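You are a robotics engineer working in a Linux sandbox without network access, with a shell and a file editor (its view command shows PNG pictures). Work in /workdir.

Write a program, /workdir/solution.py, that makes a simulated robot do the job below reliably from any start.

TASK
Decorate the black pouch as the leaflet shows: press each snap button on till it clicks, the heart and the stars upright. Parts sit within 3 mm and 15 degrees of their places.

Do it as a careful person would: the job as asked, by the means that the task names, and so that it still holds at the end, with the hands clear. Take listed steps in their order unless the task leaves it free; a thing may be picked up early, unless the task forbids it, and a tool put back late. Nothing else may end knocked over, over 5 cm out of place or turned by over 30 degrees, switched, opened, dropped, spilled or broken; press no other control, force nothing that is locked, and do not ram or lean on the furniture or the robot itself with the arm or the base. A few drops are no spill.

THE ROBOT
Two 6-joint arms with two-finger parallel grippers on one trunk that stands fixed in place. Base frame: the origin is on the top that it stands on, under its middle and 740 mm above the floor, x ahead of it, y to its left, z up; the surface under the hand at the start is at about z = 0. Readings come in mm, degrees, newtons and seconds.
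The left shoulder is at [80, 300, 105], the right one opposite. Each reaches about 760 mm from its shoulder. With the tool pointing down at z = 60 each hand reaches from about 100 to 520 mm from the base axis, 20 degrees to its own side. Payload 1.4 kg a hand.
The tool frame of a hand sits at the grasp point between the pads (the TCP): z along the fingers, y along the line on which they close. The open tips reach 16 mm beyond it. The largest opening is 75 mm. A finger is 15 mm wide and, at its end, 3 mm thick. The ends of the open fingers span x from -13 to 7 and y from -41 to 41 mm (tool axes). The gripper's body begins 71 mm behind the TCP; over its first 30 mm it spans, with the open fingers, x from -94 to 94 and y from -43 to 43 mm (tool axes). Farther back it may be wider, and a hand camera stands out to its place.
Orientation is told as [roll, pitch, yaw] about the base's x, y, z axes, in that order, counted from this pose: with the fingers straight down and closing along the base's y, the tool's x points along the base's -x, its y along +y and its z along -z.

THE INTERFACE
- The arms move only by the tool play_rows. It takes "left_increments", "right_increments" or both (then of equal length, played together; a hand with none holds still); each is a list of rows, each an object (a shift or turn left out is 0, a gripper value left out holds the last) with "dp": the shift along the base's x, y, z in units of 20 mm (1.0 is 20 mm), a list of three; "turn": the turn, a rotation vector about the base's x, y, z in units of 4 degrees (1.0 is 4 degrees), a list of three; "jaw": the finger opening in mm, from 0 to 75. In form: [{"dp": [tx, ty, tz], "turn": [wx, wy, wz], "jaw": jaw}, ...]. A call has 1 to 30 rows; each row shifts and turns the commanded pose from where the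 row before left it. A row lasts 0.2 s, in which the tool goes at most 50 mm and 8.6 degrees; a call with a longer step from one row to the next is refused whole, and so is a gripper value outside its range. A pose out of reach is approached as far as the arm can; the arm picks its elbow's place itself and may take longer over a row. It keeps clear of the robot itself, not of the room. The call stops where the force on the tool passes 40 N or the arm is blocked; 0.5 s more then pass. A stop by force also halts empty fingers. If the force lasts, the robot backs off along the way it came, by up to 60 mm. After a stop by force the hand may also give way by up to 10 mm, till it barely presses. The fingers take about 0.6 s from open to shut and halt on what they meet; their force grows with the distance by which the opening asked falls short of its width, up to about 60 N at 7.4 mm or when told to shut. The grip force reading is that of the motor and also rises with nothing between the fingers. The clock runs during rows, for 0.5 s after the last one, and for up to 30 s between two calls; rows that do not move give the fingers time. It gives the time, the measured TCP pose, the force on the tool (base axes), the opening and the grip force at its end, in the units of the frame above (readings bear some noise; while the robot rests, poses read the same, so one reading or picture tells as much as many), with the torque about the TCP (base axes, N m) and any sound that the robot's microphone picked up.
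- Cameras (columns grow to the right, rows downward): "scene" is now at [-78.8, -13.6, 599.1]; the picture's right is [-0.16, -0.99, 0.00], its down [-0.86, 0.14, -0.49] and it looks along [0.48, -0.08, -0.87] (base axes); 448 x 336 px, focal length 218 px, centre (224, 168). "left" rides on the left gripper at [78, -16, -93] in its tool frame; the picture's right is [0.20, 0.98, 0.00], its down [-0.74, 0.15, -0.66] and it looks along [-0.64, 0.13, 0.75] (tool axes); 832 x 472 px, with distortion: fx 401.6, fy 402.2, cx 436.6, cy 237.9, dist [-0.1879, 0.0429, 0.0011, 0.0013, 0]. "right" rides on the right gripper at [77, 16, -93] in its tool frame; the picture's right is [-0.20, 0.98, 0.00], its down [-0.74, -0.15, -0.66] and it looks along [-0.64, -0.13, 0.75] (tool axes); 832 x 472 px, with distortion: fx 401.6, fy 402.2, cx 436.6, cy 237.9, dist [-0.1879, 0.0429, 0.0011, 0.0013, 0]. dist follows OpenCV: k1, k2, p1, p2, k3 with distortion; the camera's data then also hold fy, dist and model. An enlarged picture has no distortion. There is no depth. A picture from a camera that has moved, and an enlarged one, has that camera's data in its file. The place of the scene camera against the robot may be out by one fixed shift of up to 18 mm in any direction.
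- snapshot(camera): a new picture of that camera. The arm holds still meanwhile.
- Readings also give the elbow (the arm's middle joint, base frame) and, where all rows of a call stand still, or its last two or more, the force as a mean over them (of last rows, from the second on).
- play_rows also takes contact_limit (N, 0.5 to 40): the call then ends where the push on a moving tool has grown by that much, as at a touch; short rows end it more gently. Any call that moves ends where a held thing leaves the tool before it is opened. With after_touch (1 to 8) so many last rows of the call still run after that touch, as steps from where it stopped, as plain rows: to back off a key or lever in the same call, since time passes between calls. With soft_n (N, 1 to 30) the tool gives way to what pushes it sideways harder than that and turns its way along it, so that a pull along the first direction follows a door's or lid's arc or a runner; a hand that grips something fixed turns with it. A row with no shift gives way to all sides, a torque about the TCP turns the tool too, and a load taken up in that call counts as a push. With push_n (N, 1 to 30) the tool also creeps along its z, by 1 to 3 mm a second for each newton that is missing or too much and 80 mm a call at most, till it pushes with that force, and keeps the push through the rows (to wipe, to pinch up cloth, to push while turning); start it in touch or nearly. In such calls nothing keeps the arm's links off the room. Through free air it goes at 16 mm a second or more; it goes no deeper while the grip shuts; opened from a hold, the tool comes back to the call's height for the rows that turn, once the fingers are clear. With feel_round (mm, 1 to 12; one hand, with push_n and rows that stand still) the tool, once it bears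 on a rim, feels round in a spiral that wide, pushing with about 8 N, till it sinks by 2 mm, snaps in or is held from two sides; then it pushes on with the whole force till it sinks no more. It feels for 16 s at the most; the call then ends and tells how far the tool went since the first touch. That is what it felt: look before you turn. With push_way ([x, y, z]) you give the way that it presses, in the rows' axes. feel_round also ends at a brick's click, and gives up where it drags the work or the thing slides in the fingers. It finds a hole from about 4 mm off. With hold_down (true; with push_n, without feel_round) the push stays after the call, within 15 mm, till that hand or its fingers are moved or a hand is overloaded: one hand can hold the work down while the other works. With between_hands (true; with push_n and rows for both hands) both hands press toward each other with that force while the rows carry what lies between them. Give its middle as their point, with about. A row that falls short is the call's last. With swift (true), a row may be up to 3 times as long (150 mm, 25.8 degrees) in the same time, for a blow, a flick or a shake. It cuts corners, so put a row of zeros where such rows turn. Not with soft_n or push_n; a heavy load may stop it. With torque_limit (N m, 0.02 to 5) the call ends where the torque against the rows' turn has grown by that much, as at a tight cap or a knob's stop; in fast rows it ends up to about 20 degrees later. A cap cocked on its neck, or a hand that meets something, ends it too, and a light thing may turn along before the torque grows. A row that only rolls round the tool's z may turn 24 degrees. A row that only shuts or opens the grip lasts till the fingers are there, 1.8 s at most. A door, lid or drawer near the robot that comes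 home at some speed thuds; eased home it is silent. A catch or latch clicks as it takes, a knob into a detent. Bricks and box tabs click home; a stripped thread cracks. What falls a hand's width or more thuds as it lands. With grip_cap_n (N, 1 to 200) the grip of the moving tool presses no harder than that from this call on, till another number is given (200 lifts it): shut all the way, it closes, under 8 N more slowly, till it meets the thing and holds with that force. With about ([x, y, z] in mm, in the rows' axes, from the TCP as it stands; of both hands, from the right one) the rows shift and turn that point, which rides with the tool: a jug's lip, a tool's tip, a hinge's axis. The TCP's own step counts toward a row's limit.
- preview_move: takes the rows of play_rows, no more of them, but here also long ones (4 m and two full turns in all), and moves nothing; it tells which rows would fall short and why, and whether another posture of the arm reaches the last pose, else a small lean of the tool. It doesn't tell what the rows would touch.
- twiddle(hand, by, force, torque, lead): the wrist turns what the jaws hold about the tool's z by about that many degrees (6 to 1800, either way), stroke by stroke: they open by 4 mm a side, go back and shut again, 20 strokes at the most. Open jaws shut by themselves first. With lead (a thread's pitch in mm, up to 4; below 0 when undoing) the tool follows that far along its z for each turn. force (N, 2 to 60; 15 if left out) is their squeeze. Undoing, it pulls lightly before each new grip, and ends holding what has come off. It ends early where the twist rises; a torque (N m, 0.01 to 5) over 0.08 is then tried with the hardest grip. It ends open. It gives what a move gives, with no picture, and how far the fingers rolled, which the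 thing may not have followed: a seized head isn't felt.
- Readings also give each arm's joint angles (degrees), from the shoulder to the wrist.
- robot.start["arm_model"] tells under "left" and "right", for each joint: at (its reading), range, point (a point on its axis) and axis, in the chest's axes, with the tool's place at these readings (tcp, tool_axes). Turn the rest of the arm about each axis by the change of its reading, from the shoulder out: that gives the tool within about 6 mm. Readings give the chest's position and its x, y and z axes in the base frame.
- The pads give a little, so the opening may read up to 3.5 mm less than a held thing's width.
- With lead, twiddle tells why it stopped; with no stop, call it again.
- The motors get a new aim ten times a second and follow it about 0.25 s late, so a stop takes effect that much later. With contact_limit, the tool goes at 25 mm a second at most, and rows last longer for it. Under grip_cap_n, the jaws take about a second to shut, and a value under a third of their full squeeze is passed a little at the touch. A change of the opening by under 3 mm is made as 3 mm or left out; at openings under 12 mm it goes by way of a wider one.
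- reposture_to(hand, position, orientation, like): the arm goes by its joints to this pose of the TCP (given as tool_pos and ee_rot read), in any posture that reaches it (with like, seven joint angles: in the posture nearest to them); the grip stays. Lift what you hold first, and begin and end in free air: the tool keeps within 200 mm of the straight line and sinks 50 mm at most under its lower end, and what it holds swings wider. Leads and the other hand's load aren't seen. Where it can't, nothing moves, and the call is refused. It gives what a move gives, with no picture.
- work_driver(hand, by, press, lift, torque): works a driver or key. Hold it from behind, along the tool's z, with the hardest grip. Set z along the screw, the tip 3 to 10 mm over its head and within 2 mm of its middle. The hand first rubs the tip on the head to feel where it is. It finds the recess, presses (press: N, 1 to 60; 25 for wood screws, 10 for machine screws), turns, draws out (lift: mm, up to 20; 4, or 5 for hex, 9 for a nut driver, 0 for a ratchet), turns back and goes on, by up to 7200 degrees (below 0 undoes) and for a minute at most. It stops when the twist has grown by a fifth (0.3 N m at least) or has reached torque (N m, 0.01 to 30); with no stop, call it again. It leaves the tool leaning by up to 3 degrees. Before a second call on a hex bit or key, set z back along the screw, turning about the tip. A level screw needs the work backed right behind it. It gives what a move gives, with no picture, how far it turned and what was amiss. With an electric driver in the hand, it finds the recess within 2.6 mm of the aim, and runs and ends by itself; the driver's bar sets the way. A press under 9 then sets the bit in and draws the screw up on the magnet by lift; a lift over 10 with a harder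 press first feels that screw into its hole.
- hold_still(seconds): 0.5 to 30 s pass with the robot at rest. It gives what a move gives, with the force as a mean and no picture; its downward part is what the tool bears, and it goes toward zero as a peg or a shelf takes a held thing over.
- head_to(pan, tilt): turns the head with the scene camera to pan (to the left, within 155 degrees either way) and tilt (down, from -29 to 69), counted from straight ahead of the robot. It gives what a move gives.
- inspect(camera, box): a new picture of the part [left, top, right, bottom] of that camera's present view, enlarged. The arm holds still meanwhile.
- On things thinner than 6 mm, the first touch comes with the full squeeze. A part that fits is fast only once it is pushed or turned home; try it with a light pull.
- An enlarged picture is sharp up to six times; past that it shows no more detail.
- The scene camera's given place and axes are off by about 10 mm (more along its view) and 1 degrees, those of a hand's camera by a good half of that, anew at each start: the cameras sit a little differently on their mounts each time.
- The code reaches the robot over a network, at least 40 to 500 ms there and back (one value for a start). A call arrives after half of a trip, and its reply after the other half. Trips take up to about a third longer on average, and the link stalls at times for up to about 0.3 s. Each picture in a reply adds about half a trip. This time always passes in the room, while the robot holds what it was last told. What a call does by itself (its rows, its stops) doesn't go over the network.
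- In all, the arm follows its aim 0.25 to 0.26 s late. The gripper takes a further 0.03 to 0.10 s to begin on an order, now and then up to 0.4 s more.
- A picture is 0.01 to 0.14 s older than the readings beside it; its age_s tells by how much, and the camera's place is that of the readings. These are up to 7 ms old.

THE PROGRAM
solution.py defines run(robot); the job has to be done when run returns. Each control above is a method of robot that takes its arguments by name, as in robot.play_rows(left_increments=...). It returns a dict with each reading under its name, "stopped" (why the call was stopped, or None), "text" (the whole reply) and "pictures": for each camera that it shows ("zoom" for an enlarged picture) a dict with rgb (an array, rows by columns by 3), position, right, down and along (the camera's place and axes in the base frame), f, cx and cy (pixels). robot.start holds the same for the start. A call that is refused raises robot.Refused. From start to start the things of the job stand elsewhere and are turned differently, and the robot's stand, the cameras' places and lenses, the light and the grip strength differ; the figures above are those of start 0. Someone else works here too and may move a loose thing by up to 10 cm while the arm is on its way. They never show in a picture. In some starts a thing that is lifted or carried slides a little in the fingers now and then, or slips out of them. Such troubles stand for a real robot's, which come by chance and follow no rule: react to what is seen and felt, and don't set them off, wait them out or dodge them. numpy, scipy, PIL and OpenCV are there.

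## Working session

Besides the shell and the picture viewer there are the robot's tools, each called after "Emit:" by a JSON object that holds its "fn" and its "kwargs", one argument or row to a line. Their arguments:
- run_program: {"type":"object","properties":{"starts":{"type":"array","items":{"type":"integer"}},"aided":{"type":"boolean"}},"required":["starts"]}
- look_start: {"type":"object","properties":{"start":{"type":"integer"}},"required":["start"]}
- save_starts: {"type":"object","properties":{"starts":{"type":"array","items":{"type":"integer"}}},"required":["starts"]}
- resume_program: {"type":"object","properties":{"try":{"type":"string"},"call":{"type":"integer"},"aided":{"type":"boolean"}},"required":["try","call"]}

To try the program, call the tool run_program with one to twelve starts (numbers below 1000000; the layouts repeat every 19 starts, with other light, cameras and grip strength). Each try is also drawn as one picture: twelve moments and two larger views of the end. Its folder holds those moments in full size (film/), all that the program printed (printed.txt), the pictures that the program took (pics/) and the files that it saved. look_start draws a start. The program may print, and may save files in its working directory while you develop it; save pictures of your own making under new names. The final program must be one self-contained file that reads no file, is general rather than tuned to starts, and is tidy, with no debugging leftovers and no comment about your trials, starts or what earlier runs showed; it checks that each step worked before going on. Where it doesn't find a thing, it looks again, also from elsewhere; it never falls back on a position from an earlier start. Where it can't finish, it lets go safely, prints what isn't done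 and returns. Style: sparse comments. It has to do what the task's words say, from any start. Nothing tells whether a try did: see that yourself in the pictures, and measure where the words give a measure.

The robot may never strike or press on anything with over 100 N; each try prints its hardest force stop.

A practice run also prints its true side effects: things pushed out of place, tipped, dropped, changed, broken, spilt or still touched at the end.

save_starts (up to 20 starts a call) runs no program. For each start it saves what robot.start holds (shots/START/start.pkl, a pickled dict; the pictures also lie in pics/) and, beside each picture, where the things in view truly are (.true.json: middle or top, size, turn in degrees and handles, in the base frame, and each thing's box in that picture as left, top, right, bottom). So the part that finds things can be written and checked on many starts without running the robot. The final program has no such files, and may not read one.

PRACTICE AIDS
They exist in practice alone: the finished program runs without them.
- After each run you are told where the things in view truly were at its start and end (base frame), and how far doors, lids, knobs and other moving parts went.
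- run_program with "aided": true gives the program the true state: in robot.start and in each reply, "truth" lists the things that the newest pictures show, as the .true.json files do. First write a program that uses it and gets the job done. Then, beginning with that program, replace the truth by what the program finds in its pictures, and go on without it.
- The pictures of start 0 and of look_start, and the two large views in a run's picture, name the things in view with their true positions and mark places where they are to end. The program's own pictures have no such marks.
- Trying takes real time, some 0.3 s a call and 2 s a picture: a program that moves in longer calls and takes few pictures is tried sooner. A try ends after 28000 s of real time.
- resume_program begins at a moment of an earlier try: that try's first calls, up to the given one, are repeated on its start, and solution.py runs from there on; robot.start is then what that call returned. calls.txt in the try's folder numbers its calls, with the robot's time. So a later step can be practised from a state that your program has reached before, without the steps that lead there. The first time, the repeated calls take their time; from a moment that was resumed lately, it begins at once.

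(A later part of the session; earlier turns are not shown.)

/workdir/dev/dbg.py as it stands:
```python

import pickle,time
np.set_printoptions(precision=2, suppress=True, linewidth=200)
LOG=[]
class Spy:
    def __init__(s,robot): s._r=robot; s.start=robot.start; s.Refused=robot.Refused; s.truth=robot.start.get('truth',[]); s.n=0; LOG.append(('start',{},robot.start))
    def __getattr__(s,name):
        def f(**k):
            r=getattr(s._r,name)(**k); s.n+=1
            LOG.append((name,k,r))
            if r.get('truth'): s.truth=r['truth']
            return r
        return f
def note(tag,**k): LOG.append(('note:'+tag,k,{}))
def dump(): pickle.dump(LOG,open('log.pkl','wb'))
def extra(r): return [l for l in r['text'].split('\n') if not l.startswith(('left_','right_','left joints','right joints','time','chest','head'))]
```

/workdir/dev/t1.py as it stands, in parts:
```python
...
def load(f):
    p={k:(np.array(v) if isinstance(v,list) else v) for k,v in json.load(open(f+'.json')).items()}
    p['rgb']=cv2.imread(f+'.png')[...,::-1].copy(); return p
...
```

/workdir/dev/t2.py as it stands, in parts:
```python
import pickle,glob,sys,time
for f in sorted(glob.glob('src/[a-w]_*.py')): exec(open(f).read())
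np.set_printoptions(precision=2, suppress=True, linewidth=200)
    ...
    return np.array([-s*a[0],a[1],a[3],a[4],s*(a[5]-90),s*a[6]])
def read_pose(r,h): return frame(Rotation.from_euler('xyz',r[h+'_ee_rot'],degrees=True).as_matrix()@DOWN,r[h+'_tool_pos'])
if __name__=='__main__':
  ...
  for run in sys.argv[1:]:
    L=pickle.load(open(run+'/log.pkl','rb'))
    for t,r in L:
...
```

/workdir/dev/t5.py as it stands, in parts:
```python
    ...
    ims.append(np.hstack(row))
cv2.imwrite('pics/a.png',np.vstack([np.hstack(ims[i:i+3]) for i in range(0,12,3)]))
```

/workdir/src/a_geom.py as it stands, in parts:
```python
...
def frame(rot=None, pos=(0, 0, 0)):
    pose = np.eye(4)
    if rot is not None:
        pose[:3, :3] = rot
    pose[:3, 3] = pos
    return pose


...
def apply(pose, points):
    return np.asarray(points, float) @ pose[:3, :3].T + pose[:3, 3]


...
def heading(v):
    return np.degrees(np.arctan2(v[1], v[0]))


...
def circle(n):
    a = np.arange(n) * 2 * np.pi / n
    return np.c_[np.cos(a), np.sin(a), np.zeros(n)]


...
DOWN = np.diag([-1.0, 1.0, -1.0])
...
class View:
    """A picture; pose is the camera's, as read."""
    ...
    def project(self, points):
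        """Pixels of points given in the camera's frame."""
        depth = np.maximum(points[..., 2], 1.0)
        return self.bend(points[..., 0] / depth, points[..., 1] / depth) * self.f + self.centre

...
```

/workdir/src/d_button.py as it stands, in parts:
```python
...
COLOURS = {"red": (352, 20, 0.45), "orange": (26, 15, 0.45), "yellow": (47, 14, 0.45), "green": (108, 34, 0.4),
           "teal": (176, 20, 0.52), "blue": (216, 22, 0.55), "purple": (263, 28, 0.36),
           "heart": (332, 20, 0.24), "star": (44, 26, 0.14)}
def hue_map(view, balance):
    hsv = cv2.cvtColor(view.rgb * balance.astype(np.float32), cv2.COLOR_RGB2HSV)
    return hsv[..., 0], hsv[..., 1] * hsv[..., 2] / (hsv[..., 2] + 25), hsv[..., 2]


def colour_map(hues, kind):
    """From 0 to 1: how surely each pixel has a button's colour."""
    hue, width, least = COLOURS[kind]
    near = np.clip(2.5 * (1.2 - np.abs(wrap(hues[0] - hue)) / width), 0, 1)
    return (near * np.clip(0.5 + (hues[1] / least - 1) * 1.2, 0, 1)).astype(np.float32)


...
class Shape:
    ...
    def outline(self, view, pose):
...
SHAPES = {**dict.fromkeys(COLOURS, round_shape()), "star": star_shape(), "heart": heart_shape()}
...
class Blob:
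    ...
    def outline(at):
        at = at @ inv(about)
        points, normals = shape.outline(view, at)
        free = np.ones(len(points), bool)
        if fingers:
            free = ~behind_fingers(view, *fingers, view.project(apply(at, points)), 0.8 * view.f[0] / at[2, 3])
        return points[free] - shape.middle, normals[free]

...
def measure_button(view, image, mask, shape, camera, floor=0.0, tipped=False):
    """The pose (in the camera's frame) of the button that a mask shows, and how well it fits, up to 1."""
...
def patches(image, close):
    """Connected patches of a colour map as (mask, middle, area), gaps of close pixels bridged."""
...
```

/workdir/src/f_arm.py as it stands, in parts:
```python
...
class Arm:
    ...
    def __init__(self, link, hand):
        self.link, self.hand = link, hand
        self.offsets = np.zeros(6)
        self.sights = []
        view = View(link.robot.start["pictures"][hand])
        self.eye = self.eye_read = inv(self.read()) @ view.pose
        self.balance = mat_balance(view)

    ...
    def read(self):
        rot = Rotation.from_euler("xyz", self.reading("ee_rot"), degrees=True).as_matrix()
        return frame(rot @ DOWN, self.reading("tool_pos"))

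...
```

```bash
cd /workdir
cat > dev/lib.py <<'E'
import pickle,glob,sys,time,json
for f in sorted(glob.glob('src/[a-w]_*.py')): exec(open(f).read())
np.set_printoptions(precision=2, suppress=True, linewidth=200)
def read_pose(r,h): return frame(Rotation.from_euler('xyz',r[h+'_ee_rot'],degrees=True).as_matrix()@DOWN,r[h+'_tool_pos'])
def notes(run,tag):
    L=pickle.load(open(run+'/log.pkl','rb')); pics=[]
    for n,k,r in L:
        if r.get('pictures') and n!='start': pics.append(list(r['pictures'].values())[0])
        if n=='note:'+tag: yield k,pics[-3:]
def overlay(v,pts,size=320,centre=None,half=None,text=''):
    px=v.project(pts); c=(px.max(0)+px.min(0))/2 if centre is None else centre; half=half or np.ptp(px,axis=0).max()*.65
    s=size/2/half; M=np.array([[s,0,size/2-s*c[0]],[0,s,size/2-s*c[1]]])
    im=cv2.warpAffine(v.rgb[...,::-1].astype(np.uint8),M,(size,size),flags=cv2.INTER_LINEAR)
    for a in px*s+M[:,2]: cv2.circle(im,tuple((a*16).round().astype(int).tolist()),14,(0,255,0) if 'star' in text or 'red' in text or 'heart' in text else (0,0,255),-1,cv2.LINE_AA,4)
    cv2.putText(im,text,(2,12),0,.42,(255,255,255),3); cv2.putText(im,text,(2,12),0,.42,(0,0,0),1); return im
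def sheet(ims,cols,out='pics/a.png'):
    ims=list(ims)+[np.zeros_like(ims[0])]*(-len(ims)%cols)
    cv2.imwrite(out,np.vstack([np.hstack(ims[i:i+cols]) for i in range(0,len(ims),cols)]))
E
cat > dev/t7.py <<'E'
exec(open('dev/lib.py').read())
ims=[];F=[]
for k,pics in notes('runs/010_start9','button'):
    v=View(pics[-1]); hues=hue_map(v,k['balance'])
    best=None
    for kind in ([k['name']] if k['name']!='round' else list(COLOURS)[:7]):
        im=colour_map(hues,kind)
        for m,c,a in patches(im,25):
            if best is None or a>best[0]: best=(a,kind,im,m)
            break
    if best is None: continue
    a,kind,im,m=best; t0=time.time()
    pose,q=measure_button(v,im,m,SHAPES[kind],k['cam'])
    W=k['cam']@pose
    print(kind,round(q,2),W[:3,3]-k['P']*[1,1,0],W[:3,2],heading(W[:3,0]).round(1),round(time.time()-t0,1))
    ims.append(overlay(v,apply(pose,SHAPES[kind].outline(v,pose)[0]),text=f'{kind} {q:.2f}'))
    F.append(dict(v=v,im=im,kind=kind,pose=pose,q=q,cam=k['cam']))
sheet(ims,5); pickle.dump(F,open('dev/fits.pkl','wb'))
E
python3 dev/t7.py
```

```text
heart 0.94 [-7.28 -5.71  3.6 ] [-0.02  0.31  0.95] 12.4 0.2
heart 0.97 [-4.78  1.35  2.01] [0.02 0.23 0.97] 12.2 0.2
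heart 0.96 [-1.45 -8.4   0.25] [-0.04  0.29  0.96] 12.5 0.2
heart 0.91 [-5.46 -4.99  4.37] [-0.02  0.31  0.95] 12.0 0.2
heart 0.93 [-4.41 -5.34  0.29] [-0.01  0.3   0.96] 12.4 0.2
star 0.89 [-1.91 -3.35 -4.99] [-0.08 -0.02  1.  ] 55.5 0.1
star 0.88 [ 1.98 -3.96 -7.4 ] [-0.01  0.05  1.  ] 55.7 0.1
star 0.89 [-1.26 -2.05 -9.62] [ 0.03 -0.1   1.  ] 56.0 0.1
star 0.81 [-2.32 -4.03 -1.52] [-0.03  0.04  1.  ] 54.3 0.1
star 0.89 [ 1.76 -3.24 -7.1 ] [-0.    0.01  1.  ] 54.2 0.1
blue 0.89 [-3.51  0.96 -1.73] [ 0.02 -0.01  1.  ] -2.7 0.1
blue 0.92 [ 1.8   1.85 -2.72] [ 0.03 -0.    1.  ] -2.7 0.1
blue 0.91 [-2.16 -1.39 -4.68] [ 0.01 -0.03  1.  ] -2.0 0.1
blue 0.91 [-3.23  1.2   0.29] [ 0.07 -0.02  1.  ] -0.0 0.1
blue 0.77 [ 0.54 -0.33 -4.99] [0. 0. 1.] -8.7 0.1
yellow 0.6 [-2.71  1.   -4.72] [0.01 0.03 1.  ] -8.7 0.1
yellow 0.67 [  0.56  -1.83 -10.46] [0.05 0.05 1.  ] 6.6 0.1
yellow 0.56 [-3.13  3.11 -7.16] [ 0.06 -0.    1.  ] -5.2 0.1
yellow 0.39 [-1.2  52.12 -6.82] [ 0.01 -0.17  0.98] 1.7 0.1
yellow 0.78 [ 1.57  0.28 -6.67] [0.01 0.03 1.  ] -9.7 0.1
```

View /workdir/pics/a.png

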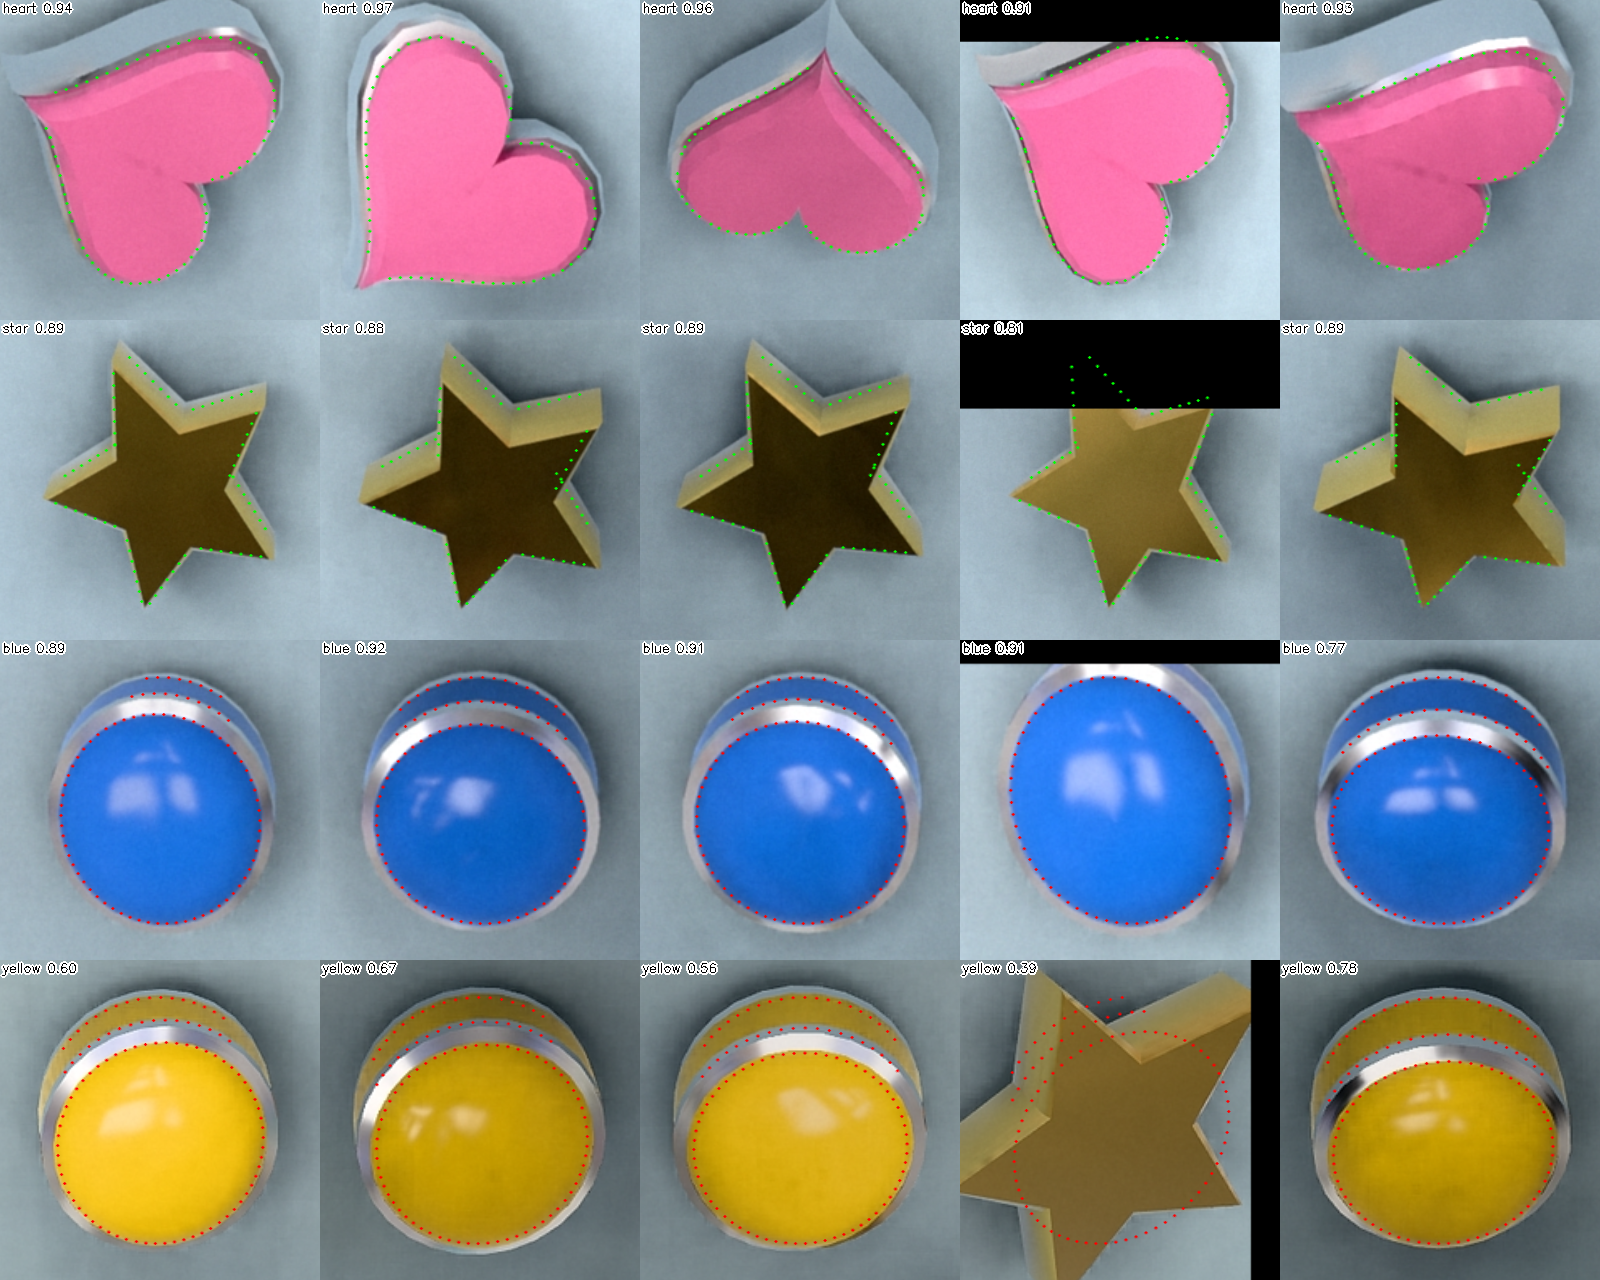

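```bash
cd /workdir && ls -la . src dev runs && cat src/a_geom.py
```

```text
.:
total 72
drwxr-xr-x  8 agent agent  4096 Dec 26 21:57 .
drwxr-xr-x 22 root  root   4096 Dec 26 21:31 ..
drwxr-xr-x  2 agent agent  4096 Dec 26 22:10 dev
drwxr-xr-x  2 agent agent  4096 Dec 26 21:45 pics
drwxr-xr-x 13 agent agent  4096 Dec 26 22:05 runs
drwxr-xr-x 21 agent agent  4096 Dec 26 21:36 shots
-rw-r--r--  1 agent agent 35684 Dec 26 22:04 solution.py
drwxr-xr-x  2 agent agent  4096 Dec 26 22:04 src
drwxr-xr-x  3 agent agent  4096 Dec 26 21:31 start0

dev:
total 209428
drwxr-xr-x 2 agent agent      4096 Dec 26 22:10 .
drwxr-xr-x 8 agent agent      4096 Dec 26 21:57 ..
-rw-r--r-- 1 agent agent      2137 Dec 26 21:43 base.py
-rw-r--r-- 1 agent agent       732 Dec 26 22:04 dbg.py
-rw-r--r-- 1 agent agent       529 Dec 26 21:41 e1.py
-rw-r--r-- 1 agent agent       394 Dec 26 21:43 e2.py
-rw-r--r-- 1 agent agent       768 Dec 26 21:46 e3.py
-rw-r--r-- 1 agent agent       990 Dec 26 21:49 e4.py
-rw-r--r-- 1 agent agent      1412 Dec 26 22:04 e5.py
-rw-r--r-- 1 agent agent 157765341 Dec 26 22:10 fits.pkl
-rw-r--r-- 1 agent agent      1342 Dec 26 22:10 lib.py
-rw-r--r-- 1 agent agent       601 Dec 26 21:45 mont.py
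-rw-r--r-- 1 agent agent       895 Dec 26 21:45 t1.py
-rw-r--r-- 1 agent agent      1422 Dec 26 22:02 t2.py
-rw-r--r-- 1 agent agent      1552 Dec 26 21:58 t3.py
-rw-r--r-- 1 agent agent      1166 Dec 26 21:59 t4.py
-rw-r--r-- 1 agent agent      1159 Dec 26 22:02 t5.py
-rw-r--r-- 1 agent agent      1531 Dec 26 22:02 t6.py
-rw-r--r-- 1 agent agent       850 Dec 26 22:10 t7.py
-rw-r--r-- 1 agent agent  56613990 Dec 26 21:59 views.pkl

runs:
total 52
drwxr-xr-x 13 agent agent 4096 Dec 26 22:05 .
drwxr-xr-x  8 agent agent 4096 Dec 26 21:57 ..
drwxr-xr-x  3 agent agent 4096 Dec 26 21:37 002_start1
drwxr-xr-x  4 agent agent 4096 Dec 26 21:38 003_start5
drwxr-xr-x  4 agent agent 4096 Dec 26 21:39 004_start5
drwxr-xr-x  4 agent agent 4096 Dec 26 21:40 005_start5
drwxr-xr-x  4 agent agent 4096 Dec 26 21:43 006_start5
drwxr-xr-x  4 agent agent 4096 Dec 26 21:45 007_start5
drwxr-xr-x  4 agent agent 4096 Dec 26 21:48 008_start10
drwxr-xr-x  4 agent agent 4096 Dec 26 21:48 008_start5
drwxr-xr-x  4 agent agent 4096 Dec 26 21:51 009_start5
drwxr-xr-x  4 agent agent 4096 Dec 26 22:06 010_start15
drwxr-xr-x  4 agent agent 4096 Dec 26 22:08 010_start9

src:
total 52
drwxr-xr-x 2 agent agent 4096 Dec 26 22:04 .
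drwxr-xr-x 8 agent agent 4096 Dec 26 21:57 ..
-rw-r--r-- 1 agent agent 9177 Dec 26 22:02 a_geom.py
-rw-r--r-- 1 agent agent 6196 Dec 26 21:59 b_pouch.py
-rw-r--r-- 1 agent agent 3238 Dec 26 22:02 c_finger.py
-rw-r--r-- 1 agent agent 9346 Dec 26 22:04 d_button.py
-rw-r--r-- 1 agent agent 5583 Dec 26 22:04 f_arm.py
"""Press the ten snap buttons on to the pouch, in the leaflet's order."""
import cv2
import numpy as np
from scipy import ndimage
from scipy.optimize import least_squares
from scipy.spatial.transform import Rotation

UP = np.array([0.0, 0.0, 1.0])
SIDE = {"left": 1, "right": -1}


# ---------------------------------------------------------------- poses (4 x 4, mm and degrees)

def frame(rot=None, pos=(0, 0, 0)):
    pose = np.eye(4)
    if rot is not None:
        pose[:3, :3] = rot
    pose[:3, 3] = pos
    return pose


def turn(vector):
    return Rotation.from_rotvec(np.asarray(vector, float), degrees=True).as_matrix()


def turn_of(rot):
    return Rotation.from_matrix(rot[:3, :3]).as_rotvec(degrees=True)


def rx(a):
    c, s = np.cos(np.radians(a)), np.sin(np.radians(a))
    return np.array([[1, 0, 0], [0, c, -s], [0, s, c]])


def ry(a):
    c, s = np.cos(np.radians(a)), np.sin(np.radians(a))
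    return np.array([[c, 0, s], [0, 1, 0], [-s, 0, c]])


def rz(a):
    c, s = np.cos(np.radians(a)), np.sin(np.radians(a))
    return np.array([[c, -s, 0], [s, c, 0], [0, 0, 1]])


def inv(pose):
    return frame(pose[:3, :3].T, -pose[:3, :3].T @ pose[:3, 3])


def apply(pose, points):
    return np.asarray(points, float) @ pose[:3, :3].T + pose[:3, 3]


def nudge(x):
    return frame(turn(x[3:6]), x[:3])


def twist(pose):
    return np.r_[pose[:3, 3], turn_of(pose)]


def shifted(pose, by):
    return frame(pose[:3, :3], pose[:3, 3] + by)


def wrap(a, period=360.0):
    return (a + period / 2) % period - period / 2


def heading(v):
    return np.degrees(np.arctan2(v[1], v[0]))


def norm(v):
    return np.linalg.norm(v, axis=-1)


def unit(v):
    return v / np.maximum(norm(v), 1e-9)[..., None]


def angle(a, b):
    return np.degrees(np.arccos(np.clip(unit(a) @ unit(b), -1, 1)))


def align(a, b):
    """The shortest turn that takes direction a to b."""
    return turn(unit(np.cross(a, b)) * angle(a, b))


def circle(n):
    a = np.arange(n) * 2 * np.pi / n
    return np.c_[np.cos(a), np.sin(a), np.zeros(n)]


# ---------------------------------------------------------------- arm kinematics

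DOWN = np.diag([-1.0, 1.0, -1.0])
UPPER, FORE, BEND, WRIST = 264.0, 252.3, 13.77, 74.0
TCP = np.array([44.0, 0.0, 166.3])


def foot(hand):
    return np.array([60.0, 300.0 * SIDE[hand], 0.0])


def links(hand, q):
    """Shoulder, elbow, wrist, hand root and tool pose; q is azimuth, three pitches, sway and roll."""
    plane = rz(q[0])
    shoulder = foot(hand) + plane @ [20.0, 0, 105.0]
    elbow = shoulder + UPPER * plane @ ry(q[1])[:, 2]
    wrist = elbow + FORE * plane @ ry(q[1] + q[2] - BEND)[:, 2]
    root = wrist + WRIST * plane @ ry(q[1] + q[2] + q[3])[:, 2]
    rot = plane @ ry(q[1] + q[2] + q[3] - 180) @ rx(q[4]) @ rz(q[5]) @ DOWN
    return shoulder, elbow, wrist, root, frame(rot, root + rot @ TCP)


def tool_at(hand, q):
    return links(hand, q)[4]


def joints_for(hand, pose):
    """Joint angles for a tool pose, or None beyond the arm's length."""
    root = pose[:3, 3] - pose[:3, :3] @ TCP - foot(hand)
    azimuth = heading(root)
    m = rz(-azimuth) @ pose[:3, :3] @ DOWN
    pitch = np.degrees(np.arctan2(m[0, 2], m[2, 2]))
    sway = np.degrees(np.arcsin(np.clip(-m[1, 2], -1, 1)))
    roll = np.degrees(np.arctan2(m[1, 0], m[1, 1]))
    out, _, high = rz(-azimuth) @ root + WRIST * ry(pitch)[:, 2] - [20.0, 0, 105.0]
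    span = np.hypot(out, high)
    if not 60 < span < UPPER + FORE - 2:
        return None
    inner = np.degrees(np.arccos((UPPER ** 2 + span ** 2 - FORE ** 2) / (2 * UPPER * span)))
    fold = np.degrees(np.arccos((span ** 2 - UPPER ** 2 - FORE ** 2) / (2 * UPPER * FORE)))
    shoulder, elbow = np.degrees(np.arctan2(out, high)) - inner, fold + BEND
    return np.array([azimuth, shoulder, elbow, pitch + 180 - shoulder - elbow, sway, roll])


# ---------------------------------------------------------------- pictures

class View:
    """A picture; pose is the camera's, as read."""

    def __init__(self, pic):
        self.rgb = np.asarray(pic["rgb"], np.float32)
        self.grey = self.rgb.mean(2)
        axes = np.c_[pic["right"], pic["down"], pic["along"]]
        self.pose = frame(Rotation.from_matrix(axes).as_matrix(), pic["position"])
        self.f = np.array([pic["f"], pic.get("fy", pic["f"])], float)
        self.centre = np.array([pic["cx"], pic["cy"]], float) - 0.5
        self.dist = np.asarray(pic.get("dist", np.zeros(5)), float)
        self.size = np.array(self.grey.shape[::-1])

    def bend(self, x, y):
        k1, k2, p1, p2, k3 = self.dist
        r2 = x * x + y * y
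        gain = 1 + r2 * (k1 + r2 * (k2 + r2 * k3))
        return np.stack([x * gain + 2 * p1 * x * y + p2 * (r2 + 2 * x * x),
                         y * gain + 2 * p2 * x * y + p1 * (r2 + 2 * y * y)], -1)

    def project(self, points):
        """Pixels of points given in the camera's frame."""
        depth = np.maximum(points[..., 2], 1.0)
        return self.bend(points[..., 0] / depth, points[..., 1] / depth) * self.f + self.centre

    def rays(self, pixels):
        goal = (np.asarray(pixels, float) - self.centre) / self.f
        xy = goal.copy()
        for _ in range(25 if self.dist.any() else 0):
            xy += goal - self.bend(xy[..., 0], xy[..., 1])
        return np.concatenate([xy, np.ones_like(xy[..., :1])], -1)

    def shows(self, pixels, margin=2):
        return ((pixels >= margin) & (pixels <= self.size - 1 - margin)).all(-1)

    def sample(self, image, pixels):
        at = np.clip(pixels, -9, 9999).astype(np.float32)
        return cv2.remap(image, at[..., 0], at[..., 1], cv2.INTER_LINEAR, borderMode=cv2.BORDER_REPLICATE)


def on_plane(camera, rays, height):
    """Where rays of a camera meet the plane z = height of the frame that its pose is given in."""
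    way = rays @ camera[:3, :3].T
    return camera[:3, 3] + way * ((height - camera[2, 3]) / np.minimum(way[..., 2:], -1e-6))


def grid(middle, half, step, height):
    x = np.arange(-half[0], half[0] + step / 2, step) + middle[0]
    y = np.arange(-half[1], half[1] + step / 2, step) + middle[1]
    xx, yy = np.meshgrid(x, y)
    return np.dstack([xx, yy, np.full_like(xx, height)])


def peaks(profiles):
    """Place (in samples, between them too) and height of each row's maximum."""
    rows = np.arange(len(profiles))
    best = profiles.argmax(1)
    at = np.clip(best, 1, profiles.shape[1] - 2)
    a, b, c = (profiles[rows, at + k] for k in (-1, 0, 1))
    place = at + np.clip(0.5 * (a - c) / np.minimum(a - 2 * b + c, -1e-6), -1, 1)
    return place, np.where(best == at, b, 0)


def settle(misses, x, spread, sigma, rounds=5):
    """Robust least squares, with x held to zero within spread."""
    spread = np.asarray(spread, float)
    for _ in range(rounds):
        miss = misses(x)
        slope = np.array([misses(x + d) - miss for d in np.eye(len(x)) * 1e-3]).T * 1e3
        w = 1 / np.hypot(sigma, miss / 1.5)
        x = x - np.linalg.lstsq(np.r_[slope * w[:, None], np.diag(1 / spread)], np.r_[miss * w, x / spread], rcond=None)[0]
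    return x


def find_edges(view, image, pose, points, normals, reach, least):
    """Where the image falls most steeply along each outline normal, within reach (mm)."""
    local = apply(pose, points)
    scale = view.f[0] / local[:, 2].mean()
    step = max(0.5, reach * scale / 20)
    gap = max(2, int(round(0.25 * scale / step)))
    across = np.arange(-int(reach * scale / step) - gap - 1, int(reach * scale / step) + gap + 2) * step
    middle = view.project(local)
    pixels = middle[:, None] + across[:, None] * normals[:, None]
    profile = ndimage.gaussian_filter1d(view.sample(image, pixels), gap / 2, axis=1, mode="nearest")
    fall = profile[:, :-2 * gap] - profile[:, 2 * gap:]
    place, height = peaks(fall * (1 - 0.3 * (across[gap:-gap] / across[-gap - 1]) ** 2))
    found = middle + (across[gap] + place * step)[:, None] * normals
    return found, (height > least) & view.shows(found), scale


def fit_outline(view, image, pose, outline, reaches, spread, least, prior=None):
    """Move a thing (posed in the camera's frame) till its outline lies on edges. Gives the share that does."""
    prior = pose if prior is None else prior
    for reach in reaches:
        points, normals = outline(pose)
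        if len(points) < 12:
            return pose, 0.0
        found, seen, scale = find_edges(view, image, pose, points, normals, reach, least)
        if seen.sum() < 10:
            return pose, 0.0

        def misses(x):
            return ((view.project(apply(prior @ nudge(x), points[seen])) - found[seen]) * normals[seen]).sum(1) / scale

        x = settle(misses, twist(inv(prior) @ pose), spread, 0.2 * reach, 3)
        pose = prior @ nudge(x)
    return pose, (np.abs(misses(x)) < max(0.25, 0.8 / scale)).sum() / len(points)


def picture_normals(view, pose, points, along, outward):
    here = view.project(apply(pose, points))
    way = unit(view.project(apply(pose, points + 0.1 * along)) - here)
    normals = np.c_[way[:, 1], -way[:, 0]]
    out = view.project(apply(pose, points + 0.1 * outward)) - here
    return normals * np.where((normals * out).sum(1) < 0, -1, 1)[:, None]
```

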